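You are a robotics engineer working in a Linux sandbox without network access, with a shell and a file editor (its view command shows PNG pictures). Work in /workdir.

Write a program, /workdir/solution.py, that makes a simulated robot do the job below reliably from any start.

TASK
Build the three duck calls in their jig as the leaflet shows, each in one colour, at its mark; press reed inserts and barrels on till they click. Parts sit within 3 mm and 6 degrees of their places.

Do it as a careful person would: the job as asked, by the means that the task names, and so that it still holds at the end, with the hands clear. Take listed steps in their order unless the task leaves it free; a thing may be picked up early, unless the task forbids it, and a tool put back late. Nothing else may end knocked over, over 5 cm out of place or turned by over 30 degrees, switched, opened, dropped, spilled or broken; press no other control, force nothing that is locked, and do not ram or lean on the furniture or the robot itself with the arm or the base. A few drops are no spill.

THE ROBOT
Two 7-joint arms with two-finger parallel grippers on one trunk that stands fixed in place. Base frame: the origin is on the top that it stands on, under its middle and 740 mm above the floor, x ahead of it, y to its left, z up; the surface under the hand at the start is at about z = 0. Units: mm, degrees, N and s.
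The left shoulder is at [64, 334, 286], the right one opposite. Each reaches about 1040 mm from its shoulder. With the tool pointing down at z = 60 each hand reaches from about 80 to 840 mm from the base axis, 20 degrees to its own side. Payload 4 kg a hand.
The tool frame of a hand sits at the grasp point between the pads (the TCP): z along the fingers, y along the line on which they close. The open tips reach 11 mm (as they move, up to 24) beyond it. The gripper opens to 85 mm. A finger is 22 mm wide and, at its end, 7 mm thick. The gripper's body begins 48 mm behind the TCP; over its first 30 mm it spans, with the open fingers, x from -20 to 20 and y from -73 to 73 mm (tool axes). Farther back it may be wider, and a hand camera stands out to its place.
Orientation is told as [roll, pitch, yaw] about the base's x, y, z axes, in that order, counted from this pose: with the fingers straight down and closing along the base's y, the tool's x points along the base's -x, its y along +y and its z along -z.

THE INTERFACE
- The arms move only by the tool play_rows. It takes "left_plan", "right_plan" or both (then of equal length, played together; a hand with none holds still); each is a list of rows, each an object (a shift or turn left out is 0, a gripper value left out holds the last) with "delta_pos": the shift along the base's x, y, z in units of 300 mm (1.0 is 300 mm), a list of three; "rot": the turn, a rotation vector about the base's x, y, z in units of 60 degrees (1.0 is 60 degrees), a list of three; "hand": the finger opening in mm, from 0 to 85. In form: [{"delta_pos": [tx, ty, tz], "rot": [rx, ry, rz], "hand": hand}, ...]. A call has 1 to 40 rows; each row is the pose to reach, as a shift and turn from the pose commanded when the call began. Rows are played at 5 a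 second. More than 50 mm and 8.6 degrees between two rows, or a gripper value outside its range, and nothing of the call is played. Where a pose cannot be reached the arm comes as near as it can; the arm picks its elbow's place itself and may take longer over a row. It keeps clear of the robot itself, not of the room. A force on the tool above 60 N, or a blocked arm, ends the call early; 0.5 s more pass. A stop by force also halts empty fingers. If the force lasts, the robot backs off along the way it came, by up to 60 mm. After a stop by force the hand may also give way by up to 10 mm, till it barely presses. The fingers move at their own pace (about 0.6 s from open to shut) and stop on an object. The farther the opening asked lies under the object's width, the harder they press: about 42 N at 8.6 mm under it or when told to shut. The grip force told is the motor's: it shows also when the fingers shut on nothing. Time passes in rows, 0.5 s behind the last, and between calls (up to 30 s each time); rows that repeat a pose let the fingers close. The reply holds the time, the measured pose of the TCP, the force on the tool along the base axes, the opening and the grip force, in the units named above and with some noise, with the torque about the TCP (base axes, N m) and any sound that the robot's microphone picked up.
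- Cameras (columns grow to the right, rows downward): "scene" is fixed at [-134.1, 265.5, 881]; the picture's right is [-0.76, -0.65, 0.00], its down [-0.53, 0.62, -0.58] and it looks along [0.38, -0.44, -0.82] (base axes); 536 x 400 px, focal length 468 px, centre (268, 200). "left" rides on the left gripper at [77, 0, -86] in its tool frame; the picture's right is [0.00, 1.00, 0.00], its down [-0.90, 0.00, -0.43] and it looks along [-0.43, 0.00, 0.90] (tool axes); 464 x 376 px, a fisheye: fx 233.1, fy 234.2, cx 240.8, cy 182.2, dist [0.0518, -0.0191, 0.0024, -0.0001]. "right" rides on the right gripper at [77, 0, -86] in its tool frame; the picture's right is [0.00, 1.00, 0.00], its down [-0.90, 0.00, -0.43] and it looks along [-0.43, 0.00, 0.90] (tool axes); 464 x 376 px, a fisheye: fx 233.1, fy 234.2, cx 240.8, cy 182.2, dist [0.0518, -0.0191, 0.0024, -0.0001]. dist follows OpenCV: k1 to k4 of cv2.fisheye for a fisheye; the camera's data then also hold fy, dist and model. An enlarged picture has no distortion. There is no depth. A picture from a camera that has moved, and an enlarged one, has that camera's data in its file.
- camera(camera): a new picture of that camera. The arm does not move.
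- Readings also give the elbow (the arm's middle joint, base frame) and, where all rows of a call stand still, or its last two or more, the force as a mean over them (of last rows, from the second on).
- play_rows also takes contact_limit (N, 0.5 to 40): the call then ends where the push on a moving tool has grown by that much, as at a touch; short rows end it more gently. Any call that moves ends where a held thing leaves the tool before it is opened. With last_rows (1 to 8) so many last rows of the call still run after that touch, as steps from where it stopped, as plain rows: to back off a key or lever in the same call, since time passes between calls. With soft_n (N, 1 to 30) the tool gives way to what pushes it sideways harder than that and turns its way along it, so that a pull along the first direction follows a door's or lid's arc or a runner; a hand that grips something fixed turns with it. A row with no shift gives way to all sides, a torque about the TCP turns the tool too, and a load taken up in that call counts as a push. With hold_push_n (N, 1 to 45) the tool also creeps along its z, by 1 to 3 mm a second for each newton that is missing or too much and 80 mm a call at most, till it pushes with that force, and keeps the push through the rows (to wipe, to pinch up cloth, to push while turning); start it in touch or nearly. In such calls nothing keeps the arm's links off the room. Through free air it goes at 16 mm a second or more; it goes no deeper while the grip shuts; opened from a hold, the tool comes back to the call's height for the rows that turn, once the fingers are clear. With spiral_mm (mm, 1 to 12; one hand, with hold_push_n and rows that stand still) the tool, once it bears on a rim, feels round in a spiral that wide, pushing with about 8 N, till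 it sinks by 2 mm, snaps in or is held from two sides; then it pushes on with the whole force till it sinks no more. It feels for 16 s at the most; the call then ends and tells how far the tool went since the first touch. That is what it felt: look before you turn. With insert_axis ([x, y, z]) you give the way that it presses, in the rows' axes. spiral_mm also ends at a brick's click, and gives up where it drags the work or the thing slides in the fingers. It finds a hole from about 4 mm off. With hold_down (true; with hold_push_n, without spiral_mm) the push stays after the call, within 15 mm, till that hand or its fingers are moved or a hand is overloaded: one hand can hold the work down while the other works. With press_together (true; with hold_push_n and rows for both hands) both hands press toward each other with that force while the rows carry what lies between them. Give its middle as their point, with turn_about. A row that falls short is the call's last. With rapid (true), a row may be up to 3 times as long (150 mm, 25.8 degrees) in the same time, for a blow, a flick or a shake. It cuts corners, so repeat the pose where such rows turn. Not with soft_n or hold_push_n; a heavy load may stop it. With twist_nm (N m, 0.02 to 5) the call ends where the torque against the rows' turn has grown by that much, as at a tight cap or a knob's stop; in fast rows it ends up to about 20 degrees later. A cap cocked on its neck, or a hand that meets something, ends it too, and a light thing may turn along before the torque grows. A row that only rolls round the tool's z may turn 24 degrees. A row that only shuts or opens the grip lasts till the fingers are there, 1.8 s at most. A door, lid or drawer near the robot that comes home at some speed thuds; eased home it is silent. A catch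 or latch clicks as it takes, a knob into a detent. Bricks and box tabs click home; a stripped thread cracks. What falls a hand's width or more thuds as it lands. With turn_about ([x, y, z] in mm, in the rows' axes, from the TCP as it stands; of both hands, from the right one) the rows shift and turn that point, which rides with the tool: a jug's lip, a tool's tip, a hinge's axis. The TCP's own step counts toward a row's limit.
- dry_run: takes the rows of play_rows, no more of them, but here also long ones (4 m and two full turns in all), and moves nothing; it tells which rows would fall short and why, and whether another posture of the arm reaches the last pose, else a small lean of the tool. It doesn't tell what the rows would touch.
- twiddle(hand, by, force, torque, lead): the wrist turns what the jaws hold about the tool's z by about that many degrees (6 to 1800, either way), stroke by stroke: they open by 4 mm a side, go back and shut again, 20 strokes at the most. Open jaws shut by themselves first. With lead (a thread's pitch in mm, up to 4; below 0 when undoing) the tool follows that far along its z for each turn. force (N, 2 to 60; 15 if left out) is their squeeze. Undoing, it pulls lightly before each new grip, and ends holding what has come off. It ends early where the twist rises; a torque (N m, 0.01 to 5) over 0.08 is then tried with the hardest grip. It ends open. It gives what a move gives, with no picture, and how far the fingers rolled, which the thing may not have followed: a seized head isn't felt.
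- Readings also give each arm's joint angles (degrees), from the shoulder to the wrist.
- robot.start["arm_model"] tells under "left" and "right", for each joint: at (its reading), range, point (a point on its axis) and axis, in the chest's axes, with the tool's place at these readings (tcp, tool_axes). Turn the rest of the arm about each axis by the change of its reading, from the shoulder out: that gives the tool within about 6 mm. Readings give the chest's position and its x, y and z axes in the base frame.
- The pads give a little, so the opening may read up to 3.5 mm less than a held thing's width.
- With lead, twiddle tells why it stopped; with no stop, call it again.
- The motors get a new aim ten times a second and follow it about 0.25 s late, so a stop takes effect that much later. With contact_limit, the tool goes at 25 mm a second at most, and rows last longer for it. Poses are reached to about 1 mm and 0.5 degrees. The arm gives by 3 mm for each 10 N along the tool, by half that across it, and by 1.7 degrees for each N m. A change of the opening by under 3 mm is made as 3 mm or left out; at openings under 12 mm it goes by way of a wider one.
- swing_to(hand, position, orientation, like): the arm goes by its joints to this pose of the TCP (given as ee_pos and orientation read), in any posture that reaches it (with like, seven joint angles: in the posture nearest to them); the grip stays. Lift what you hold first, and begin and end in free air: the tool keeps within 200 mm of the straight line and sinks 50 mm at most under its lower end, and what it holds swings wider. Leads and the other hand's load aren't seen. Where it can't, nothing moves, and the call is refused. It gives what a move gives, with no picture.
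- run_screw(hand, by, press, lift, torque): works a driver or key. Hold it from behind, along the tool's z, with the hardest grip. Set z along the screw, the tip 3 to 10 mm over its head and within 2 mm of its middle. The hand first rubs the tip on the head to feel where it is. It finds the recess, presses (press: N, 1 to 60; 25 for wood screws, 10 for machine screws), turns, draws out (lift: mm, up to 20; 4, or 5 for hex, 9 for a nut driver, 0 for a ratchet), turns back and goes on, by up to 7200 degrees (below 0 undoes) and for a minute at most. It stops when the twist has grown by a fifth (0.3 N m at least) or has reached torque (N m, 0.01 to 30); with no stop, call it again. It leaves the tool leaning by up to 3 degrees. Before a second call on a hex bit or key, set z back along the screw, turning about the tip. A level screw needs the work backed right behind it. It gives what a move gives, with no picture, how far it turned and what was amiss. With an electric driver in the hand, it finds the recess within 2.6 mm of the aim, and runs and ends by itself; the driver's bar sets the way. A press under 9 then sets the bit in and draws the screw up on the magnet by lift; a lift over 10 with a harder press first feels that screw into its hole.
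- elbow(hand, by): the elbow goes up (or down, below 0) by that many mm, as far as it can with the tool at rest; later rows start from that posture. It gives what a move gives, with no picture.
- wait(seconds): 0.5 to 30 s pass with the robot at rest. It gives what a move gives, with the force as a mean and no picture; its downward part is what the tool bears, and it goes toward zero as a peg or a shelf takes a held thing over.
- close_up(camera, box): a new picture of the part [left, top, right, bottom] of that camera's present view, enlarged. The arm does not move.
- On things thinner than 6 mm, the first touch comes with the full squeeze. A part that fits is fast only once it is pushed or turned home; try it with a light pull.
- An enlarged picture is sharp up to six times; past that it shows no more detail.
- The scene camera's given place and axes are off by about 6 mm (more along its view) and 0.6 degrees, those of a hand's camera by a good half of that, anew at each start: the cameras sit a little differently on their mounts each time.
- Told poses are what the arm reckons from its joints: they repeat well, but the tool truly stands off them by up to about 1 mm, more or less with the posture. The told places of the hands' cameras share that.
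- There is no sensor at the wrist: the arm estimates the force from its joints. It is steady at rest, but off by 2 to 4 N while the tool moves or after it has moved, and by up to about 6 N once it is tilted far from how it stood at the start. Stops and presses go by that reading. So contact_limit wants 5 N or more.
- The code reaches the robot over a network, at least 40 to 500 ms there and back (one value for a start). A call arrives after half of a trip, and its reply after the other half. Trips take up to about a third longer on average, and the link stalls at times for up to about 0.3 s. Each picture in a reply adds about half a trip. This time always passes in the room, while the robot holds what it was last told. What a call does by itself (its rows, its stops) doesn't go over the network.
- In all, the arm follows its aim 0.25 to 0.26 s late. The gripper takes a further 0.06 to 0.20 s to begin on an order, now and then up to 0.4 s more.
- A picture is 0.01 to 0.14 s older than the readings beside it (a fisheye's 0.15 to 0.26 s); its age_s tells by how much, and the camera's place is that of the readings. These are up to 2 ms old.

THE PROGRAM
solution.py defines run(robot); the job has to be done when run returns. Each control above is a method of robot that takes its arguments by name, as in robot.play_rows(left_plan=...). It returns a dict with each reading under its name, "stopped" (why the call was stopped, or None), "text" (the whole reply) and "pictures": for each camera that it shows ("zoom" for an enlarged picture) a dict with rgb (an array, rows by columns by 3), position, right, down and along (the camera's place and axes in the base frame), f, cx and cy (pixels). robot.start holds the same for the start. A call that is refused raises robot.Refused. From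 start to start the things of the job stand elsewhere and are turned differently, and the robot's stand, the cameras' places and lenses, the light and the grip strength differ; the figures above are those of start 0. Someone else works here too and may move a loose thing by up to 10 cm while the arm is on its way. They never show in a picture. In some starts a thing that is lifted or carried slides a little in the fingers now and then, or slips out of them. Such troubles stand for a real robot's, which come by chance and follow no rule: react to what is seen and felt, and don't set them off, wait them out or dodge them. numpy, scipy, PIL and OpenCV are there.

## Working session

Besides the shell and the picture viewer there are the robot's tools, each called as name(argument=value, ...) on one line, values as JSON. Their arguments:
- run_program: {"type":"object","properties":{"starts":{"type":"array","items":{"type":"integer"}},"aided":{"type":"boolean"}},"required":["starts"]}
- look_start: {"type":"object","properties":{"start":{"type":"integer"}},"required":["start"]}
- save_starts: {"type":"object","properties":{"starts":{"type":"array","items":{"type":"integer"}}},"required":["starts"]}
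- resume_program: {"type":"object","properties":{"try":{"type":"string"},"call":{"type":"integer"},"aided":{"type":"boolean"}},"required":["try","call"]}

Start 0 reads:
clock: 0.0
left_ee_pos: [376.5, -5.5, 254.7]
left_orientation: [0.0, 0.0, 0.0]
left_wrist_force: [0.0, 0.0, 0.0]
left_ft_torque: [0.0, 0.0, 0.0]
left_grip_width: 85.3
left_grasp_force: 0.1
left_joint angles: [47.7, 23.2, 1.8, 86.9, -0.8, 69.9, 134.2]
left_elbow: [176.1, 211.1, 673.1]
right_ee_pos: [367.6, -277.8, 342.2]
right_orientation: [0.3, 0.0, -0.1]
right_wrist_force: [0.0, 0.0, 0.0]
right_ft_torque: [0.0, 0.0, 0.0]
right_grip_width: 85.3
right_grasp_force: 0.0
right_joint angles: [115.2, -30.2, 71.4, 101.3, 28.3, 89.1, 133.1]
right_elbow: [156.1, -513.1, 652.9]
chest position: [-0.1, 0.0, 285.9]
chest axes: [[1.0, -0.0002, 0.0], [0.0002, 1.0, 0.0], [0.0, 0.0, 1.0]]
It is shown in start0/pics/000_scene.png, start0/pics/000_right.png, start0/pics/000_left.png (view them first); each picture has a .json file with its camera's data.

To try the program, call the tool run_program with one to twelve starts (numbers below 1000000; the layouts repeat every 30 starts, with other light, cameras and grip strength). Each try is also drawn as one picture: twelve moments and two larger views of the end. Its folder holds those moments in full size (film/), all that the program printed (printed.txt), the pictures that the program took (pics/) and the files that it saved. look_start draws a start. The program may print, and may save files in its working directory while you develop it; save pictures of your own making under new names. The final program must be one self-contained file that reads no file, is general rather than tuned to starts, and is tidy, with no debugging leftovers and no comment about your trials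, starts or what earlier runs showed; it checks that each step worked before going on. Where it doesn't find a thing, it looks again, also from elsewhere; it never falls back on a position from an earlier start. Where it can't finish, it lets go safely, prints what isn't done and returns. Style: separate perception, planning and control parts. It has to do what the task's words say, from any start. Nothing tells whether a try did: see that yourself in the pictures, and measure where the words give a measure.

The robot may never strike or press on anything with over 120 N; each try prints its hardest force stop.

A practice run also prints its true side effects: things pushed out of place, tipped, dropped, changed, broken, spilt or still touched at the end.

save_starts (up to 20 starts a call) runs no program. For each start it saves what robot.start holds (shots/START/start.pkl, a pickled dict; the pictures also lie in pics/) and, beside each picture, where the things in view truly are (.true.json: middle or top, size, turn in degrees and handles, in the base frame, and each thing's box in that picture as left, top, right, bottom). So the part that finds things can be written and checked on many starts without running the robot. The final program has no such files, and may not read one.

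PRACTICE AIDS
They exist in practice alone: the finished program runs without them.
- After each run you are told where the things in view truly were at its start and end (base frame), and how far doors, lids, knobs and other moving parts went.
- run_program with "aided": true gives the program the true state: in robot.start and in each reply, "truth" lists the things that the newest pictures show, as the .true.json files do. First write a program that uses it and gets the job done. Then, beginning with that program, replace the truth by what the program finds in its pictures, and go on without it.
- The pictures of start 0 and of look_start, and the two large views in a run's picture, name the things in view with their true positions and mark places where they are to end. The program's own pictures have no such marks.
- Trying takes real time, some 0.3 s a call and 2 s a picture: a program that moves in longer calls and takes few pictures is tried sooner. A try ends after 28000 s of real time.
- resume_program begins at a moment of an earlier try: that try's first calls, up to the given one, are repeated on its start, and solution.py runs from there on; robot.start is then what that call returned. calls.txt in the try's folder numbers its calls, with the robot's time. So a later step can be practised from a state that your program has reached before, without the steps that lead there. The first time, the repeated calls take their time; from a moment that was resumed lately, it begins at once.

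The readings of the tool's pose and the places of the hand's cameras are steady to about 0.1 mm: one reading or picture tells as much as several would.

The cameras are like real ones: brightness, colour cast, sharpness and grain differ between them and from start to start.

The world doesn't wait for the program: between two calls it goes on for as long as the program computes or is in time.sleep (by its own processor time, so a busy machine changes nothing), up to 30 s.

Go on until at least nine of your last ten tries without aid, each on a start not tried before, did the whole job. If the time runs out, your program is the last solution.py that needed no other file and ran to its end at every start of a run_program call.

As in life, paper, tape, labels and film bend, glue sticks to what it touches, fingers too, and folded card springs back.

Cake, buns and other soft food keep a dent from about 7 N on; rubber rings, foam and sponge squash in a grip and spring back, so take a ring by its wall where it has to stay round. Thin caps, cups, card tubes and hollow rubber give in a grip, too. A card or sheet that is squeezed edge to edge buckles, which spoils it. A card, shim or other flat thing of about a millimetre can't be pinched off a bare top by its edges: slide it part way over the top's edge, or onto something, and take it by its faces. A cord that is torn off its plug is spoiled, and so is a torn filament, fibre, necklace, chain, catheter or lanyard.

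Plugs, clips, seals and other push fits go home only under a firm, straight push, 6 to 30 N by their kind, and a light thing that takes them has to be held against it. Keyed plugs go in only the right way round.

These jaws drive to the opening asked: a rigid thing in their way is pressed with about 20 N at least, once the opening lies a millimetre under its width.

```bash
cd /workdir; ls -laR . | head -50; cat start0/pics/*.json; nproc; free -g; python3 -V
```

```text
.:
total 16
drwxr-xr-x  4 agent agent 4096 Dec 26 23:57 .
drwxr-xr-x 22 root  root  4096 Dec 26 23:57 ..
drwxr-xr-x  2 agent agent 4096 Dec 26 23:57 pics
drwxr-xr-x  3 agent agent 4096 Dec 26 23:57 start0

./pics:
total 8
drwxr-xr-x 2 agent agent 4096 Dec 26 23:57 .
drwxr-xr-x 4 agent agent 4096 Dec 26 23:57 ..

./start0:
total 12
drwxr-xr-x 3 agent agent 4096 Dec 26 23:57 .
drwxr-xr-x 4 agent agent 4096 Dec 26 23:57 ..
drwxr-xr-x 2 agent agent 4096 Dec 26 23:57 pics

./start0/pics:
total 904
drwxr-xr-x 2 agent agent   4096 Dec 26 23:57 .
drwxr-xr-x 3 agent agent   4096 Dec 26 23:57 ..
-rw-r--r-- 1 agent agent    268 Jan  1  1970 000_left.json
-rw-r--r-- 1 agent agent 260174 Jan  1  1970 000_left.png
-rw-r--r-- 1 agent agent    266 Jan  1  1970 000_right.json
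-rw-r--r-- 1 agent agent 293170 Jan  1  1970 000_right.png
-rw-r--r-- 1 agent agent    196 Jan  1  1970 000_scene.json
-rw-r--r-- 1 agent agent 347691 Jan  1  1970 000_scene.png
{"position": [300.4, -6.5, 341.4], "right": [-0.0008, 1.0, 0.0001], "down": [0.9028, 0.0007, 0.4301], "along": [0.4301, 0.0004, -0.9028], "f": 233.1, "cx": 240.8, "cy": 182.2, "fy": 234.2, "dist": [0.0518, -0.0191, 0.0024, -0.0001], "model": "fisheye", "age_s": 0.254}{"position": [290.3, -278.2, 428.3], "right": [0.001, 1.0, 0.0049], "down": [0.9023, -0.0031, 0.431], "along": [0.431, 0.004, -0.9023], "f": 233.1, "cx": 240.8, "cy": 182.2, "fy": 234.2, "dist": [0.0518, -0.0191, 0.0024, -0.0001], "model": "fisheye", "age_s": 0.157}{"position": [-134.1, 265.5, 881.0], "right": [-0.7591, -0.651, 0.0], "down": [-0.5319, 0.6202, -0.5765], "along": [0.3753, -0.4376, -0.8171], "f": 468.0, "cx": 268.0, "cy": 200.0, "age_s": 0.022}2
               total        used        free      shared  buff/cache   available
Mem:               3           0           3           0           0           3
Swap:              0           0           0
Python 3.13.15
```

View /workdir/start0/pics/000_scene.png

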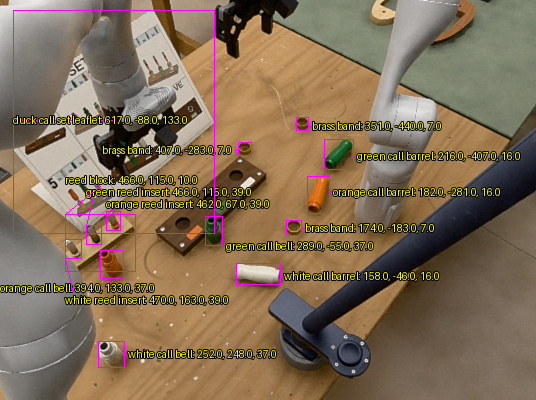

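View /workdir/start0/pics/000_right.png

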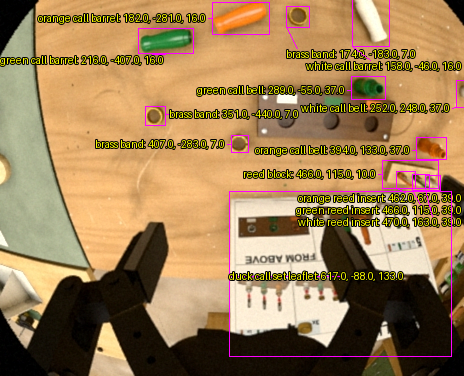

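View /workdir/start0/pics/000_left.png

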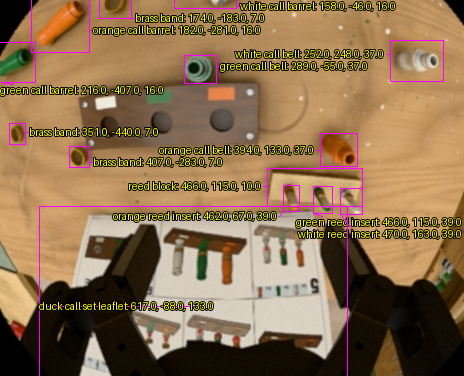

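save_starts(starts=[0,1,2,3,4,5,6,7,8,9,10,11,12,13,14,15,16,17,18,19])

```text
shots/0: start.pkl, pics/000_scene.true.json, pics/000_right.true.json, pics/000_left.true.json
shots/1: start.pkl, pics/000_scene.true.json, pics/000_right.true.json, pics/000_left.true.json
shots/2: start.pkl, pics/000_scene.true.json, pics/000_right.true.json, pics/000_left.true.json
shots/3: start.pkl, pics/000_scene.true.json, pics/000_right.true.json, pics/000_left.true.json
shots/4: start.pkl, pics/000_scene.true.json, pics/000_right.true.json, pics/000_left.true.json
shots/5: start.pkl, pics/000_scene.true.json, pics/000_right.true.json, pics/000_left.true.json
shots/6: start.pkl, pics/000_scene.true.json, pics/000_right.true.json, pics/000_left.true.json
shots/7: start.pkl, pics/000_scene.true.json, pics/000_right.true.json, pics/000_left.true.json
shots/8: start.pkl, pics/000_scene.true.json, pics/000_right.true.json, pics/000_left.true.json
shots/9: start.pkl, pics/000_scene.true.json, pics/000_right.true.json, pics/000_left.true.json
shots/10: start.pkl, pics/000_scene.true.json, pics/000_right.true.json, pics/000_left.true.json
shots/11: start.pkl, pics/000_scene.true.json, pics/000_right.true.json, pics/000_left.true.json
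shots/12: start.pkl, pics/000_scene.true.json, pics/000_right.true.json, pics/000_left.true.json
shots/13: start.pkl, pics/000_scene.true.json, pics/000_right.true.json, pics/000_left.true.json
shots/14: start.pkl, pics/000_scene.true.json, pics/000_right.true.json, pics/000_left.true.json
shots/15: start.pkl, pics/000_scene.true.json, pics/000_right.true.json, pics/000_left.true.json
shots/16: start.pkl, pics/000_scene.true.json, pics/000_right.true.json, pics/000_left.true.json
shots/17: start.pkl, pics/000_scene.true.json, pics/000_right.true.json, pics/000_left.true.json
shots/18: start.pkl, pics/000_scene.true.json, pics/000_right.true.json, pics/000_left.true.json
shots/19: start.pkl, pics/000_scene.true.json, pics/000_right.true.json, pics/000_left.true.json
```

look_start(start=1)

```text
clock: 0.0
left_ee_pos: [536.8, 85.2, 279.0]
left_orientation: [0.0, -0.1, -0.1]
left_wrist_force: [0.0, 0.0, 0.0]
left_ft_torque: [0.0, 0.0, 0.0]
left_grip_width: 85.2
left_grasp_force: 0.0
left_joint angles: [13.3, 35.0, -26.5, 66.5, 15.0, 81.7, 142.4]
left_elbow: [293.9, 281.0, 632.0]
right_ee_pos: [422.4, -341.9, 256.7]
right_orientation: [0.1, 0.0, -0.2]
right_wrist_force: [0.0, 0.0, 0.0]
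right_ft_torque: [0.0, 0.0, 0.0]
right_grip_width: 85.2
right_grasp_force: 0.1
right_joint angles: [56.9, 25.7, 83.5, 106.1, -26.9, 72.8, -145.7]
right_elbow: [171.9, -178.0, 662.0]
chest position: [-0.2, -0.2, 285.8]
chest axes: [[1.0, -0.0002, 0.0], [0.0002, 1.0, 0.0], [0.0, 0.0, 1.0]]
pictures: runs/002_start1/pics/000_scene.png, runs/002_start1/pics/000_right.png, runs/002_start1/pics/000_left.png
```

save_starts(starts=[20,21,22,23,24,25,26,27,28,29])

```text
shots/20: start.pkl, pics/000_scene.true.json, pics/000_right.true.json, pics/000_left.true.json
shots/21: start.pkl, pics/000_scene.true.json, pics/000_right.true.json, pics/000_left.true.json
shots/22: start.pkl, pics/000_scene.true.json, pics/000_right.true.json, pics/000_left.true.json
shots/23: start.pkl, pics/000_scene.true.json, pics/000_right.true.json, pics/000_left.true.json
shots/24: start.pkl, pics/000_scene.true.json, pics/000_right.true.json, pics/000_left.true.json
shots/25: start.pkl, pics/000_scene.true.json, pics/000_right.true.json, pics/000_left.true.json
shots/26: start.pkl, pics/000_scene.true.json, pics/000_right.true.json, pics/000_left.true.json
shots/27: start.pkl, pics/000_scene.true.json, pics/000_right.true.json, pics/000_left.true.json
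shots/28: start.pkl, pics/000_scene.true.json, pics/000_right.true.json, pics/000_left.true.json
shots/29: start.pkl, pics/000_scene.true.json, pics/000_right.true.json, pics/000_left.true.json
```

```bash
cd /workdir; cat shots/0/pics/000_scene.true.json; echo; cat shots/0/pics/000_left.true.json; python3 -c "
import pickle
d=pickle.load(open('shots/0/start.pkl','rb'))
for k,v in d.items():
    if k!='pictures': print(k,':',v)
for k,v in d['pictures'].items(): print(k,{a:(b if a!='rgb' else b.shape) for a,b in v.items()})
"; pip list 2>/dev/null
```

```text
{"time_s": 0.0, "things": [{"name": "orange call bell", "centre": [394.0, 133.0, 37.0], "size": [32.0, 32.0, 74.0], "yaw": -175.0, "tilt": 0, "foot_top_z": [0.0, 74.0], "box": [100, 250, 123, 278]}, {"name": "brass band", "centre": [351.0, -440.0, 7.0], "size": [32.0, 32.0, 14.0], "yaw": 71.0, "tilt": 0, "foot_top_z": [0.0, 14.0], "box": [296, 117, 308, 130]}, {"name": "green call bell", "centre": [289.0, -55.0, 37.0], "size": [32.0, 32.0, 74.0], "yaw": -111.0, "tilt": 0, "foot_top_z": [0.0, 74.0], "box": [205, 216, 222, 245]}, {"name": "brass band", "centre": [407.0, -283.0, 7.0], "size": [32.0, 32.0, 14.0], "yaw": 12.0, "tilt": 0, "foot_top_z": [0.0, 14.0], "box": [238, 142, 251, 155]}, {"name": "white call bell", "centre": [252.0, 248.0, 37.0], "size": [32.0, 32.0, 74.0], "yaw": 63.0, "tilt": 0, "foot_top_z": [0.0, 74.0], "box": [98, 341, 124, 367]}, {"name": "brass band", "centre": [174.0, -183.0, 7.0], "size": [32.0, 32.0, 14.0], "yaw": -117.0, "tilt": 0, "foot_top_z": [0.0, 14.0], "box": [286, 220, 301, 235]}, {"name": "orange reed insert", "centre": [462.0, 67.0, 39.0], "size": [16.0, 16.0, 70.0], "yaw": -95.0, "tilt": 0, "foot_top_z": [4.0, 74.0], "box": [106, 211, 120, 230]}, {"name": "orange call barrel",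 "centre": [182.0, -281.0, 16.0], "size": [34.0, 34.0, 85.0], "yaw": -69.0, "tilt": 92, "foot_top_z": [-2.0, 34.0], "box": [307, 176, 329, 213]}, {"name": "green reed insert", "centre": [466.0, 115.0, 39.0], "size": [16.0, 16.0, 70.0], "yaw": -95.0, "tilt": 0, "foot_top_z": [4.0, 74.0], "box": [86, 225, 101, 244]}, {"name": "green call barrel", "centre": [216.0, -407.0, 16.0], "size": [34.0, 34.0, 85.0], "yaw": -87.0, "tilt": 92, "foot_top_z": [-2.0, 34.0], "box": [324, 139, 353, 169]}, {"name": "white reed insert", "centre": [470.0, 163.0, 39.0], "size": [16.0, 16.0, 70.0], "yaw": -95.0, "tilt": 0, "foot_top_z": [4.0, 74.0], "box": [65, 239, 81, 258]}, {"name": "white call barrel", "centre": [158.0, -46.0, 16.0], "size": [34.0, 34.0, 85.0], "yaw": 30.0, "tilt": 92, "foot_top_z": [-2.0, 34.0], "box": [236, 263, 280, 284]}, {"name": "reed block", "centre": [466.0, 115.0, 10.0], "size": [150.0, 45.0, 20.0], "yaw": -95.0, "tilt": 0, "foot_top_z": [0.0, 20.0], "box": [65, 214, 135, 271]}, {"name": "duck call set leaflet", "centre": [617.0, -88.0, 133.0], "size": [420.0, 193.0, 265.0], "yaw": -88.0, "tilt": 0, "foot_top_z": [0.0, 265.0], "box": [13, 10, 214, 233]}]}
{"time_s": 0.0, "things": [{"name": "orange call bell", "centre": [394.0, 133.0, 37.0], "size": [32.0, 32.0, 74.0], "yaw": -175.0, "tilt": 0, "foot_top_z": [0.0, 74.0], "box": [320, 133, 357, 166]}, {"name": "brass band", "centre": [351.0, -440.0, 7.0], "size": [32.0, 32.0, 14.0], "yaw": 71.0, "tilt": 0, "foot_top_z": [0.0, 14.0], "box": [9, 123, 25, 144]}, {"name": "green call bell", "centre": [289.0, -55.0, 37.0], "size": [32.0, 32.0, 74.0], "yaw": -111.0, "tilt": 0, "foot_top_z": [0.0, 74.0], "box": [184, 55, 216, 83]}, {"name": "brass band", "centre": [407.0, -283.0, 7.0], "size": [32.0, 32.0, 14.0], "yaw": 12.0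, "tilt": 0, "foot_top_z": [0.0, 14.0], "box": [69, 146, 89, 167]}, {"name": "white call bell", "centre": [252.0, 248.0, 37.0], "size": [32.0, 32.0, 74.0], "yaw": 63.0, "tilt": 0, "foot_top_z": [0.0, 74.0], "box": [390, 40, 443, 81]}, {"name": "brass band", "centre": [174.0, -183.0, 7.0], "size": [32.0, 32.0, 14.0], "yaw": -117.0, "tilt": 0, "foot_top_z": [0.0, 14.0], "box": [99, -13, 131, 18]}, {"name": "orange reed insert", "centre": [462.0, 67.0, 39.0], "size": [16.0, 16.0, 70.0], "yaw": -95.0, "tilt": 0, "foot_top_z": [4.0, 74.0], "box": [283, 185, 299, 211]}, {"name": "orange call barrel", "centre": [182.0, -281.0, 16.0], "size": [34.0, 34.0, 85.0], "yaw": -69.0, "tilt": 92, "foot_top_z": [-2.0, 34.0], "box": [31, -6, 89, 52]}, {"name": "green reed insert", "centre": [466.0, 115.0, 39.0], "size": [16.0, 16.0, 70.0], "yaw": -95.0, "tilt": 0, "foot_top_z": [4.0, 74.0], "box": [313, 186, 332, 213]}, {"name": "green call barrel", "centre": [216.0, -407.0, 16.0], "size": [34.0, 34.0, 85.0], "yaw": -87.0, "tilt": 92, "foot_top_z": [-2.0, 34.0], "box": [-8, 42, 35, 82]}, {"name": "white reed insert", "centre": [470.0, 163.0, 39.0], "size": [16.0, 16.0, 70.0], "yaw": -95.0, "tilt": 0, "foot_top_z": [4.0, 74.0], "box": [340, 188, 362, 214]}, {"name": "white call barrel", "centre": [158.0, -46.0, 16.0], "size": [34.0, 34.0, 85.0], "yaw": 30.0, "tilt": 92, "foot_top_z": [-2.0, 34.0], "box": [174, -55, 236, 8]}, {"name": "reed block", "centre": [466.0, 115.0, 10.0], "size": [150.0, 45.0, 20.0], "yaw": -95.0, "tilt": 0, "foot_top_z": [0.0, 20.0], "box": [267, 168, 362, 206]}, {"name": "duck call set leaflet", "centre": [617.0, -88.0, 133.0], "size": [420.0, 193.0, 265.0], "yaw": -88.0, "tilt": 0, "foot_top_z": [0.0, 265.0], "box": [39, 206, 347, 404]}]}stopped : None
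text : clock: 0.0
left_ee_pos: [376.5, -5.5, 254.7]
left_orientation: [0.0, 0.0, 0.0]
left_wrist_force: [0.0, 0.0, 0.0]
left_ft_torque: [0.0, 0.0, 0.0]
left_grip_width: 85.3
left_grasp_force: 0.1
left_joint angles: [47.7, 23.2, 1.8, 86.9, -0.8, 69.9, 134.2]
left_elbow: [176.1, 211.1, 673.1]
right_ee_pos: [367.6, -277.8, 342.2]
right_orientation: [0.3, 0.0, -0.1]
right_wrist_force: [0.0, 0.0, 0.0]
right_ft_torque: [0.0, 0.0, 0.0]
right_grip_width: 85.3
right_grasp_force: 0.0
right_joint angles: [115.2, -30.2, 71.4, 101.3, 28.3, 89.1, 133.1]
right_elbow: [156.1, -513.1, 652.9]
chest position: [-0.1, 0.0, 285.9]
chest axes: [[1.0, -0.0002, 0.0], [0.0002, 1.0, 0.0], [0.0, 0.0, 1.0]]
clock : 0.0
left_ee_pos : [376.5, -5.5, 254.7]
left_orientation : [0.0, 0.0, 0.0]
left_wrist_force : [0.0, 0.0, 0.0]
left_ft_torque : [0.0, 0.0, 0.0]
left_grip_width : 85.3
left_grasp_force : 0.1
left_joint angles : [47.7, 23.2, 1.8, 86.9, -0.8, 69.9, 134.2]
left_elbow : [176.1, 211.1, 673.1]
right_ee_pos : [367.6, -277.8, 342.2]
right_orientation : [0.3, 0.0, -0.1]
right_wrist_force : [0.0, 0.0, 0.0]
right_ft_torque : [0.0, 0.0, 0.0]
right_grip_width : 85.3
right_grasp_force : 0.0
right_joint angles : [115.2, -30.2, 71.4, 101.3, 28.3, 89.1, 133.1]
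right_elbow : [156.1, -513.1, 652.9]
chest position : [-0.1, 0.0, 285.9]
chest axes : [[1.0, -0.0002, 0.0], [0.0002, 1.0, 0.0], [0.0, 0.0, 1.0]]
arm_model : {'left': {'at': [47.73, 23.18, 1.83, 86.95, -0.76, 69.88, 134.17], 'range': [[-175.0, 175.0], [-126.0, 126.0], [-175.0, 175.0], [2.0, 145.0], [-175.0, 175.0], [-117.0, 117.0], [-175.0, 175.0]], 'point': [[60.0, 330.0, -128.3], [64.0, 333.6, 0.0], [124.4, 276.6, 193.4], [175.5, 210.9, 386.7], [307.4, 66.2, 315.0], [376.6, -5.2, 278.5], [376.5, -5.3, 111.1]], 'axis': [[0.0, 0.0, -1.0], [0.74, 0.6726, 0.0], [0.2648, -0.2913, 0.9193], [0.7199, 0.694, 0.0125], [0.6548, -0.673, -0.3439], [0.7168, 0.6973, 0.0001], [0.0, 0.0001, -1.0]], 'slides': [False, False, False, False, False, False, False], 'tcp': [376.5, -5.3, -31.0], 'tool_axes': [[-1.0, -0.0007, 0.0], [-0.0007, 1.0, 0.0001], [0.0, 0.0001, -1.0]]}, 'right': {'at': [115.16, -30.19, 71.4, 101.3, 28.3, 89.06, 133.14], 'range': [[-175.0, 175.0], [-126.0, 126.0], [-175.0, 175.0], [2.0, 145.0], [-175.0, 175.0], [-117.0, 117.0], [-175.0, 175.0]], 'point': [[60.0, -330.0, -128.3], [64.9, -327.7, 0.0], [115.6, -420.8, 181.9], [156.5, -512.6, 366.8], [295.1, -356.8, 367.3], [367.5, -279.5, 366.0], [367.5, -278.5, 198.5]], 'axis': [[0.0, 0.0, 1.0], [-0.9051, -0.4252, 0.0], [-0.2138, 0.4551, -0.8644], [-0.6369, 0.6059, 0.4766], [-0.6844, -0.729, 0.0121], [-0.729, 0.6845, 0.0029], [-0.0008, -0.005, 1.0]], 'slides': [False, False, False, False, False, False, False], 'tcp': [367.6, -277.8, 56.5], 'tool_axes': [[-1.0, 0.0009, -0.0008], [0.0009, 1.0, 0.005], [0.0008, 0.005, -1.0]]}}
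scene {'position': array([-134.1,  265.5,  881. ]), 'right': array([-0.7591, -0.651 ,  0.    ]), 'down': array([-0.5319,  0.6202, -0.5765]), 'along': array([ 0.3753, -0.4376, -0.8171]), 'f': 468.0, 'cx': 268.0, 'cy': 200.0, 'age_s': 0.022, 'rgb': (400, 536, 3)}
right {'position': array([ 290.3, -278.2,  428.3]), 'right': array([0.001 , 1.    , 0.0049]), 'down': array([ 0.9023, -0.0031,  0.431 ]), 'along': array([ 0.431 ,  0.004 , -0.9023]), 'f': 233.1, 'cx': 240.8, 'cy': 182.2, 'fy': 234.2, 'dist': array([ 0.0518, -0.0191,  0.0024, -0.0001]), 'model': 'fisheye', 'age_s': 0.157, 'rgb': (376, 464, 3)}
left {'position': array([300.4,  -6.5, 341.4]), 'right': array([-8.e-04,  1.e+00,  1.e-04]), 'down': array([9.028e-01, 7.000e-04, 4.301e-01]), 'along': array([ 4.301e-01,  4.000e-04, -9.028e-01]), 'f': 233.1, 'cx': 240.8, 'cy': 182.2, 'fy': 234.2, 'dist': array([ 0.0518, -0.0191,  0.0024, -0.0001]), 'model': 'fisheye', 'age_s': 0.254, 'rgb': (376, 464, 3)}
```

View /workdir/runs/002_start1/pics/000_scene.png

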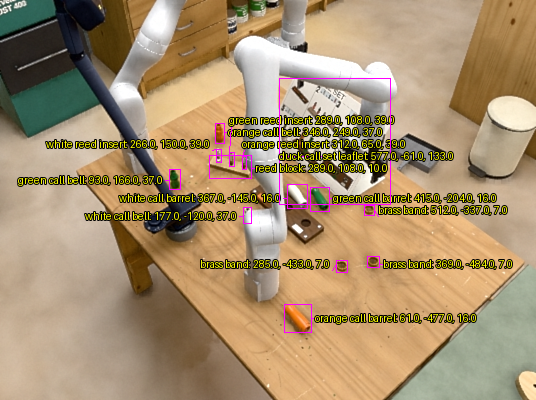

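```bash
cd /workdir; mkdir -p dev view; cat > dev/sheet.py <<'E'
import pickle,numpy as np,cv2,sys
def load(s): return pickle.load(open(f'/workdir/shots/{s}/start.pkl','rb'))
for g in range(0,30,5):
    rows=[]
    for s in range(g,g+5):
        d=load(s)
        ims=[]
        for c in ['scene','left','right']:
            im=d['pictures'][c]['rgb'][:,:,::-1].copy()
            im=cv2.copyMakeBorder(im,0,400-im.shape[0],0,0,0)
            cv2.putText(im,f'{s} {c}',(5,15),0,0.5,(0,255,255),1)
            ims.append(im)
        rows.append(np.hstack(ims))
    cv2.imwrite(f'/workdir/view/sheet{g}.png',np.vstack(rows))
E
python3 dev/sheet.py
python3 - <<'E'
import json,pickle
for s in range(30):
    T={}
    for c in ['scene','left','right']:
        for t in json.load(open(f'/workdir/shots/{s}/pics/000_{c}.true.json'))['things']:
            T[(t['name'],tuple(t['centre']))]=t
    d=pickle.load(open(f'/workdir/shots/{s}/start.pkl','rb'))
    print('START',s,d['left_ee_pos'],d['right_ee_pos'],d['chest position'],d['pictures']['scene']['position'],d['pictures']['scene']['f'])
    if s<6:
      for k in sorted(T): t=T[k]; print('   ',t['name'],t['centre'],t['size'],t['yaw'],t['tilt'])
E
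```

```text
START 0 [376.5, -5.5, 254.7] [367.6, -277.8, 342.2] [-0.1, 0.0, 285.9] [-134.1  265.5  881. ] 468.0
    brass band [174.0, -183.0, 7.0] [32.0, 32.0, 14.0] -117.0 0
    brass band [351.0, -440.0, 7.0] [32.0, 32.0, 14.0] 71.0 0
    brass band [407.0, -283.0, 7.0] [32.0, 32.0, 14.0] 12.0 0
    duck call set leaflet [617.0, -88.0, 133.0] [420.0, 193.0, 265.0] -88.0 0
    green call barrel [216.0, -407.0, 16.0] [34.0, 34.0, 85.0] -87.0 92
    green call bell [289.0, -55.0, 37.0] [32.0, 32.0, 74.0] -111.0 0
    green reed insert [466.0, 115.0, 39.0] [16.0, 16.0, 70.0] -95.0 0
    orange call barrel [182.0, -281.0, 16.0] [34.0, 34.0, 85.0] -69.0 92
    orange call bell [394.0, 133.0, 37.0] [32.0, 32.0, 74.0] -175.0 0
    orange reed insert [462.0, 67.0, 39.0] [16.0, 16.0, 70.0] -95.0 0
    reed block [466.0, 115.0, 10.0] [150.0, 45.0, 20.0] -95.0 0
    white call barrel [158.0, -46.0, 16.0] [34.0, 34.0, 85.0] 30.0 92
    white call bell [252.0, 248.0, 37.0] [32.0, 32.0, 74.0] 63.0 0
    white reed insert [470.0, 163.0, 39.0] [16.0, 16.0, 70.0] -95.0 0
START 1 [536.8, 85.2, 279.0] [422.4, -341.9, 256.7] [-0.2, -0.2, 285.8] [-483.5 -973.1 1391.9] 549.5
    brass band [285.0, -433.0, 7.0] [32.0, 32.0, 14.0] 63.0 0
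    brass band [369.0, -484.0, 7.0] [32.0, 32.0, 14.0] 30.0 0
    brass band [512.0, -337.0, 7.0] [32.0, 32.0, 14.0] 89.0 0
    duck call set leaflet [577.0, -61.0, 133.0] [420.0, 193.0, 265.0] -93.0 0
    green call barrel [415.0, -204.0, 16.0] [34.0, 34.0, 85.0] 70.0 92
    green call bell [93.0, 166.0, 37.0] [32.0, 32.0, 74.0] 180.0 0
    green reed insert [289.0, 108.0, 39.0] [16.0, 16.0, 70.0] -61.0 0
    orange call barrel [61.0, -477.0, 16.0] [34.0, 34.0, 85.0] 85.0 92
    orange call bell [346.0, 249.0, 37.0] [32.0, 32.0, 74.0] -67.0 0
    orange reed insert [312.0, 65.0, 39.0] [16.0, 16.0, 70.0] -61.0 0
    reed block [289.0, 108.0, 10.0] [150.0, 45.0, 20.0] -61.0 0
    white call barrel [367.0, -145.0, 16.0] [34.0, 34.0, 85.0] -103.0 92
    white call bell [177.0, -120.0, 37.0] [32.0, 32.0, 74.0] -1.0 0
    white reed insert [266.0, 150.0, 39.0] [16.0, 16.0, 70.0] -61.0 0
START 2 [475.7, 335.5, 342.9] [446.8, -109.6, 254.7] [-0.1, -0.0, 285.9] [-125.1 -414.3  892.6] 406.6
    brass band [103.0, -235.0, 7.0] [32.0, 32.0, 14.0] 124.0 0
    brass band [381.0, -145.0, 7.0] [32.0, 32.0, 14.0] -44.0 0
    brass band [425.0, -207.0, 7.0] [32.0, 32.0, 14.0] 0.0 0
    duck call set leaflet [659.0, 85.0, 133.0] [420.0, 193.0, 265.0] -90.0 0
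    green call barrel [492.0, 39.0, 16.0] [34.0, 34.0, 85.0] -4.0 92
    green call bell [272.0, -63.0, 37.0] [32.0, 32.0, 74.0] -178.0 0
    green reed insert [480.0, 362.0, 39.0] [16.0, 16.0, 70.0] -84.0 0
    orange call barrel [478.0, -309.0, 16.0] [34.0, 34.0, 85.0] -115.0 92
    orange call bell [225.0, 161.0, 37.0] [32.0, 32.0, 74.0] 54.0 0
    orange reed insert [484.0, 314.0, 39.0] [16.0, 16.0, 70.0] -84.0 0
    reed block [480.0, 362.0, 10.0] [150.0, 45.0, 20.0] -84.0 0
    white call barrel [376.0, -318.0, 16.0] [34.0, 34.0, 85.0] -78.0 92
    white call bell [489.0, 94.0, 37.0] [32.0, 32.0, 74.0] -109.0 0
    white reed insert [475.0, 409.0, 39.0] [16.0, 16.0, 70.0] -84.0 0
START 3 [414.5, 198.6, 270.7] [500.3, -211.2, 249.5] [-0.2, 0.0, 285.9] [-107.3 -311.   910.5] 526.4
    brass band [196.0, -350.0, 7.0] [32.0, 32.0, 14.0] -81.0 0
    brass band [217.0, -31.0, 7.0] [32.0, 32.0, 14.0] 116.0 0
    brass band [355.0, -195.0, 7.0] [32.0, 32.0, 14.0] -92.0 0
    duck call set leaflet [660.0, -40.0, 133.0] [420.0, 193.0, 265.0] -91.0 0
    green call barrel [448.0, -135.0, 16.0] [34.0, 34.0, 85.0] -172.0 92
    green call bell [369.0, 422.0, 37.0] [32.0, 32.0, 74.0] 46.0 0
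    green reed insert [340.0, 245.0, 39.0] [16.0, 16.0, 70.0] -88.0 0
    orange call barrel [367.0, -295.0, 16.0] [34.0, 34.0, 85.0] 85.0 92
    orange call bell [452.0, 101.0, 37.0] [32.0, 32.0, 74.0] 103.0 0
    orange reed insert [342.0, 198.0, 39.0] [16.0, 16.0, 70.0] -88.0 0
    reed block [340.0, 245.0, 10.0] [150.0, 45.0, 20.0] -88.0 0
    white call barrel [171.0, -209.0, 16.0] [34.0, 34.0, 85.0] 16.0 92
    white call bell [194.0, 245.0, 37.0] [32.0, 32.0, 74.0] 0.0 0
    white reed insert [338.0, 293.0, 39.0] [16.0, 16.0, 70.0] -88.0 0
START 4 [419.3, 189.3, 277.9] [473.7, -266.1, 348.1] [-0.1, 0.0, 285.9] [-512.4  858.8 1369.3] 549.5
    brass band [156.0, -280.0, 7.0] [32.0, 32.0, 14.0] -166.0 0
    brass band [268.0, -302.0, 7.0] [32.0, 32.0, 14.0] 70.0 0
    brass band [499.0, -34.0, 7.0] [32.0, 32.0, 14.0] -80.0 0
    duck call set leaflet [661.0, 31.0, 133.0] [420.0, 193.0, 265.0] -90.0 0
    green call barrel [278.0, -198.0, 16.0] [34.0, 34.0, 85.0] -114.0 92
    green call bell [324.0, 313.0, 37.0] [32.0, 32.0, 74.0] -63.0 0
    green reed insert [502.0, 265.0, 39.0] [16.0, 16.0, 70.0] -102.0 0
    orange call barrel [137.0, 26.0, 16.0] [34.0, 34.0, 85.0] -14.0 92
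    orange call bell [126.0, 180.0, 37.0] [32.0, 32.0, 74.0] -2.0 0
    orange reed insert [493.0, 218.0, 39.0] [16.0, 16.0, 70.0] -102.0 0
    reed block [502.0, 265.0, 10.0] [150.0, 45.0, 20.0] -102.0 0
    white call barrel [455.0, -168.0, 16.0] [34.0, 34.0, 85.0] 66.0 92
    white call bell [480.0, 33.0, 37.0] [32.0, 32.0, 74.0] 73.0 0
    white reed insert [512.0, 312.0, 39.0] [16.0, 16.0, 70.0] -102.0 0
START 5 [458.8, 291.6, 340.2] [375.3, -26.3, 263.2] [-0.1, 0.0, 285.9] [ -684.5 -1060.9  1183.1] 549.5
    brass band [281.0, -134.0, 7.0] [32.0, 32.0, 14.0] 82.0 0
    brass band [309.0, -280.0, 7.0] [32.0, 32.0, 14.0] 158.0 0
    brass band [417.0, 21.0, 7.0] [32.0, 32.0, 14.0] 76.0 0
    duck call set leaflet [578.0, 36.0, 133.0] [420.0, 193.0, 265.0] -93.0 0
    green call barrel [231.0, 38.0, 16.0] [34.0, 34.0, 85.0] -108.0 92
    green call bell [74.0, 72.0, 37.0] [32.0, 32.0, 74.0] -12.0 0
    green reed insert [415.0, 214.0, 39.0] [16.0, 16.0, 70.0] -90.0 0
    orange call barrel [168.0, -145.0, 16.0] [34.0, 34.0, 85.0] 56.0 92
    orange call bell [189.0, 133.0, 37.0] [32.0, 32.0, 74.0] 0.0 0
    orange reed insert [415.0, 166.0, 39.0] [16.0, 16.0, 70.0] -90.0 0
    reed block [415.0, 214.0, 10.0] [150.0, 45.0, 20.0] -90.0 0
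    white call barrel [211.0, -402.0, 16.0] [34.0, 34.0, 85.0] -84.0 92
    white call bell [153.0, 32.0, 37.0] [32.0, 32.0, 74.0] -80.0 0
    white reed insert [414.0, 262.0, 39.0] [16.0, 16.0, 70.0] -90.0 0
START 6 [490.5, 392.4, 324.7] [452.7, -81.9, 308.9] [-0.0, 0.1, 285.7] [ -82.6 1037.8  911.8] 549.5
START 7 [449.0, 428.8, 269.3] [459.2, -23.5, 243.3] [-0.1, -0.0, 285.8] [-140.8 -471.   909.5] 403.8
START 8 [538.5, 409.8, 275.2] [442.8, -123.6, 245.8] [0.1, -0.1, 286.0] [-362.  -713.6 1558. ] 549.5
START 9 [440.0, 132.6, 344.1] [490.1, -235.3, 267.9] [-0.0, 0.1, 285.8] [ -515.1 -1085.5  1296.1] 549.5
START 10 [472.7, 468.8, 323.1] [376.1, 5.5, 246.4] [-0.1, 0.1, 285.8] [-358.4 -534.3  691.6] 477.7
START 11 [452.2, 83.4, 318.1] [483.4, -248.1, 288.3] [0.0, -0.1, 285.8] [-271.  -664.1 1045.2] 549.5
START 12 [459.2, 29.6, 253.3] [451.4, -384.5, 332.0] [0.0, 0.0, 285.9] [  78.6 -879.7  596.2] 466.7
START 13 [456.0, 62.8, 278.0] [415.1, -351.1, 326.3] [0.0, 0.1, 285.8] [-307.3  441.6  624.3] 469.1
START 14 [439.1, 136.7, 300.1] [426.4, -172.0, 314.4] [0.1, -0.0, 285.8] [-26.5 389.3 836.1] 549.5
START 15 [443.0, 122.7, 267.0] [413.8, -201.0, 350.1] [-0.0, 0.0, 285.7] [-224.5  402.8  809. ] 447.1
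START 16 [461.8, 594.5, 243.9] [375.3, 31.8, 295.8] [-0.1, -0.0, 285.7] [-158.9  124.4 1053.1] 536.6
START 17 [510.1, 364.7, 315.9] [452.4, -82.5, 310.8] [0.1, 0.1, 286.0] [-212.8 -355.3  801.9] 402.0
START 18 [369.3, 72.2, 330.9] [367.9, -275.2, 344.3] [-0.0, -0.1, 285.7] [-127.6 -584.2  945.7] 459.9
START 19 [443.8, 120.3, 261.0] [495.6, -223.0, 258.2] [-0.0, -0.0, 285.8] [ -62.3 -444.   897.3] 470.7
START 20 [376.1, 11.0, 274.8] [446.7, -369.6, 294.7] [0.1, 0.1, 286.0] [  93.5 -685.2  783.2] 491.1
START 21 [411.5, 204.3, 305.4] [450.8, -92.1, 283.4] [0.1, -0.1, 285.9] [ 83.2 701.5 678.5] 539.9
START 22 [445.6, 115.5, 267.0] [455.4, -296.5, 331.1] [-0.0, 0.1, 285.9] [-106.9  352.4  961.7] 393.9
START 23 [464.8, 280.6, 278.2] [432.9, -154.5, 340.9] [0.1, -0.2, 285.6] [ -709.3 -1162.7  1605. ] 549.5
START 24 [536.7, 86.0, 278.0] [365.5, -280.7, 336.5] [0.1, 0.3, 285.9] [-387.9  411.2 1195.3] 549.5
START 25 [368.2, 77.0, 325.2] [423.4, -340.5, 312.6] [0.1, -0.1, 285.7] [-202.5 -413.4  822.3] 451.9
START 26 [364.5, 494.1, 347.1] [372.4, 50.3, 341.2] [-0.1, 0.1, 285.7] [-338.9 -462.2  672.6] 490.6
START 27 [465.1, 281.5, 277.1] [452.7, -80.7, 290.2] [0.2, -0.0, 285.8] [-240.  -326.8  869.4] 374.4
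START 28 [407.7, 212.6, 315.5] [436.7, -144.1, 343.1] [0.1, -0.0, 285.7] [  69.2 -793.4  632.2] 543.6
START 29 [536.5, 85.8, 276.5] [441.6, -317.0, 311.2] [-0.0, -0.0, 285.8] [-106.7  480.4  846.6] 433.7
```

View /workdir/view/sheet0.png

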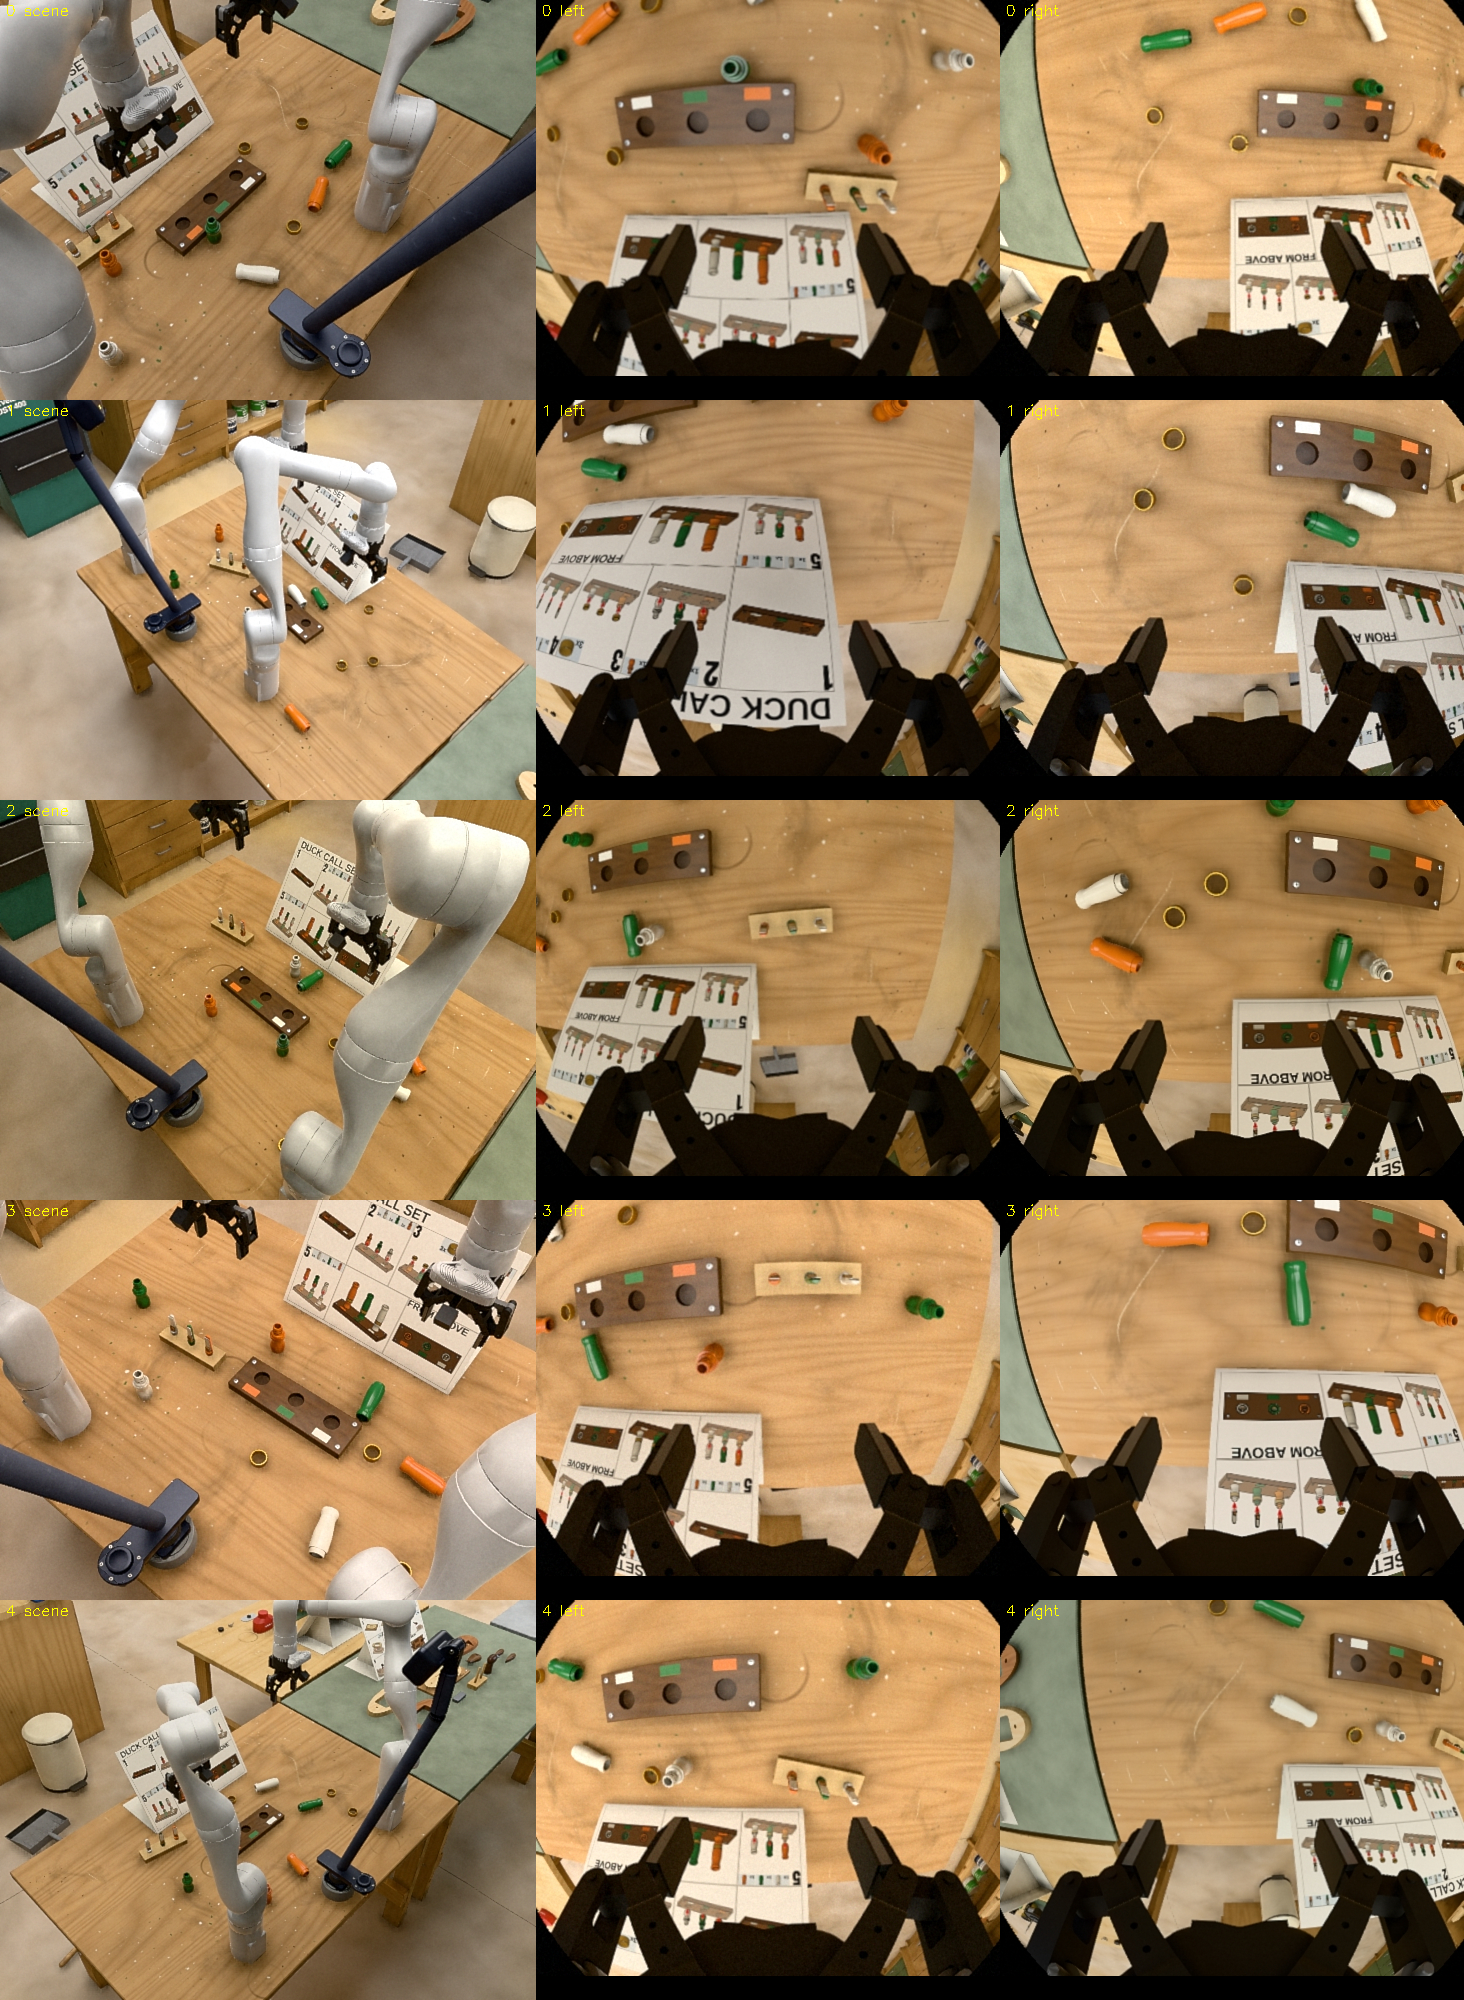

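```bash
cd /workdir; cat > solution.py <<'E'
import numpy as np, cv2
from scipy.spatial.transform import Rotation as Rot
def run(robot):
    print([m for m in dir(robot) if not m.startswith('_')])
    r=robot.swing_to(hand='left',position=[350,350,300],orientation=[0,0,0])
    print(r['text'])
    r=robot.swing_to(hand='right',position=[440,-140,250],orientation=[0,-45,180])
    print(r['text'])
    r=robot.camera(camera='right')
    print(r['text'])
    r=robot.camera(camera='scene')
E
python3 - <<'E'
import json,pickle
import numpy as np
A={}
for s in range(30):
    T={}
    for c in ['scene','left','right']:
        for t in json.load(open(f'/workdir/shots/{s}/pics/000_{c}.true.json'))['things']:
            T[(t['name'],tuple(t['centre']))]=t
    if len(T)!=14: print(s,len(T))
    for k,t in T.items():
        A.setdefault(t['name'].replace('green ','').replace('orange ','').replace('white ',''),[]).append(t['centre']+[t['yaw'],t['tilt']]+t['size'])
for k,v in A.items():
    v=np.array(v); print(k,len(v),v.min(0),v.max(0))
import matplotlib
E
```

```text
call bell 90 [   9. -120.   37. -178.    0.   32.   32.   74.] [550. 532.  37. 180.   0.  32.  32.  74.]
brass band 90 [  -7. -484.    7. -176.    0.   32.   32.   14.] [512. 211.   7. 180.   0.  32.  32.  14.]
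reed insert 90 [ 190.   15.   39. -116.    0.   16.   16.   70.] [512. 443.  39. -60.   0.  16.  16.  70.]
call barrel 90 [ -69. -548.   16. -178.   92.   34.   34.   85.] [554. 153.  16. 177.  92.  34.  34.  85.]
reed block 30 [ 211.   63.   10. -116.    0.  150.   45.   20.] [502. 395.  10. -60.   0. 150.  45.  20.]
duck call set leaflet 30 [ 452. -249.  133.  -98.    0.  420.  193.  265.] [666. 185. 133. -85.   0. 420. 193. 265.]Traceback (most recent call last):
  File "<stdin>", line 14, in <module>
ModuleNotFoundError: No module named 'matplotlib'
```

run_program(starts=[0])

```text
start 0: the program ran to its end; ended at 14 s after 4 calls; force stops 0; side effects: none; picture: runs/004_start0/film.png
truly, at the start (base frame, mm): orange call bell middle [394.0, 133.0, 37.0], turned -175.0 degrees; brass band middle [351.0, -440.0, 7.0], turned 71.0 degrees; green call bell middle [289.0, -55.0, 37.0], turned -111.0 degrees; brass band middle [407.0, -283.0, 7.0], turned 12.0 degrees; white call bell middle [252.0, 248.0, 37.0], turned 63.0 degrees; brass band middle [174.0, -183.0, 7.0], turned -117.0 degrees; orange reed insert middle [462.0, 67.0, 39.0], turned -95.0 degrees; orange call barrel middle [182.0, -281.0, 16.0], turned -69.0 degrees; green reed insert middle [466.0, 115.0, 39.0], turned -95.0 degrees; green call barrel middle [216.0, -407.0, 16.0], turned -87.0 degrees; white reed insert middle [470.0, 163.0, 39.0], turned -95.0 degrees; white call barrel middle [158.0, -46.0, 16.0], turned 30.0 degrees; reed block middle [466.0, 115.0, 10.0], turned -95.0 degrees; duck call set leaflet middle [617.0, -88.0, 133.0], turned -88.0 degrees
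truly, at the end (base frame, mm): orange call bell middle [394.0, 133.0, 37.0], turned -175.0 degrees; brass band middle [351.0, -440.0, 7.0], turned 71.0 degrees; green call bell middle [289.0, -55.0, 37.0], turned -111.0 degrees; brass band middle [407.0, -283.0, 7.0], turned 12.0 degrees; white call bell middle [252.0, 248.0, 37.0], turned 63.0 degrees; brass band middle [174.0, -183.0, 7.0], turned -117.0 degrees; orange reed insert middle [462.0, 67.0, 39.0], turned -95.0 degrees; orange call barrel middle [182.0, -281.0, 16.0], turned -69.0 degrees; green reed insert middle [466.0, 115.0, 39.0], turned -95.0 degrees; green call barrel middle [216.0, -407.0, 16.0], turned -87.0 degrees; white reed insert middle [470.0, 163.0, 39.0], turned -95.0 degrees; white call barrel middle [158.0, -46.0, 16.0], turned 30.0 degrees; duck call set leaflet middle [617.0, -88.0, 133.0], turned -88.0 degrees; reed block middle [466.0, 115.0, 10.0], turned -95.0 degrees
['Refused', 'start']
clock: 3.7
left_ee_pos: [349.7, 350.2, 299.3]
left_orientation: [-0.1, 0.1, -0.1]
left_wrist_force: [-0.1, 0.3, 0.5]
left_ft_torque: [-0.06, -0.17, -0.07]
left_grip_width: 85.3
left_grasp_force: 0.0
left_joint angles: [105.3, -39.8, 65.7, 110.6, 35.6, 88.6, 133.4]
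left_elbow: [139.0, 583.1, 613.1]
right_ee_pos: [367.6, -277.8, 342.1]
right_orientation: [0.3, -0.1, -0.1]
right_wrist_force: [0.1, -0.1, 0.0]
right_ft_torque: [0.02, 0.02, 0.0]
right_grip_width: 85.3
right_grasp_force: 0.2
right_joint angles: [115.1, -30.2, 71.4, 101.3, 28.3, 89.1, 133.1]
right_elbow: [156.1, -513.1, 652.9]
chest position: [-0.1, 0.0, 285.9]
chest axes: [[1.0, 0.0, 0.0], [0.0, 1.0, 0.0], [0.0, 0.0, 1.0]]
clock: 12.8
left_ee_pos: [350.0, 350.4, 299.7]
left_orientation: [-0.1, 0.1, 0.0]
left_wrist_force: [-0.2, 0.2, 0.5]
left_ft_torque: [-0.03, -0.2, -0.05]
left_grip_width: 85.3
left_grasp_force: 0.1
left_joint angles: [105.3, -39.8, 65.7, 110.5, 35.6, 88.7, 133.4]
left_elbow: [139.0, 583.1, 613.1]
right_ee_pos: [439.8, -140.1, 250.3]
right_orientation: [0.0, -44.8, 179.9]
right_wrist_force: [-0.9, 0.8, 1.8]
right_ft_torque: [-0.04, -0.15, 0.25]
right_grip_width: 85.3
right_grasp_force: 0.0
right_joint angles: [9.7, 52.0, -19.4, 54.5, -4.4, 115.9, -28.2]
right_elbow: [386.9, -279.9, 545.9]
chest position: [-0.1, 0.0, 285.9]
chest axes: [[1.0, 0.0, 0.0], [0.0, 1.0, 0.0], [0.0, 0.0, 1.0]]
taken
```

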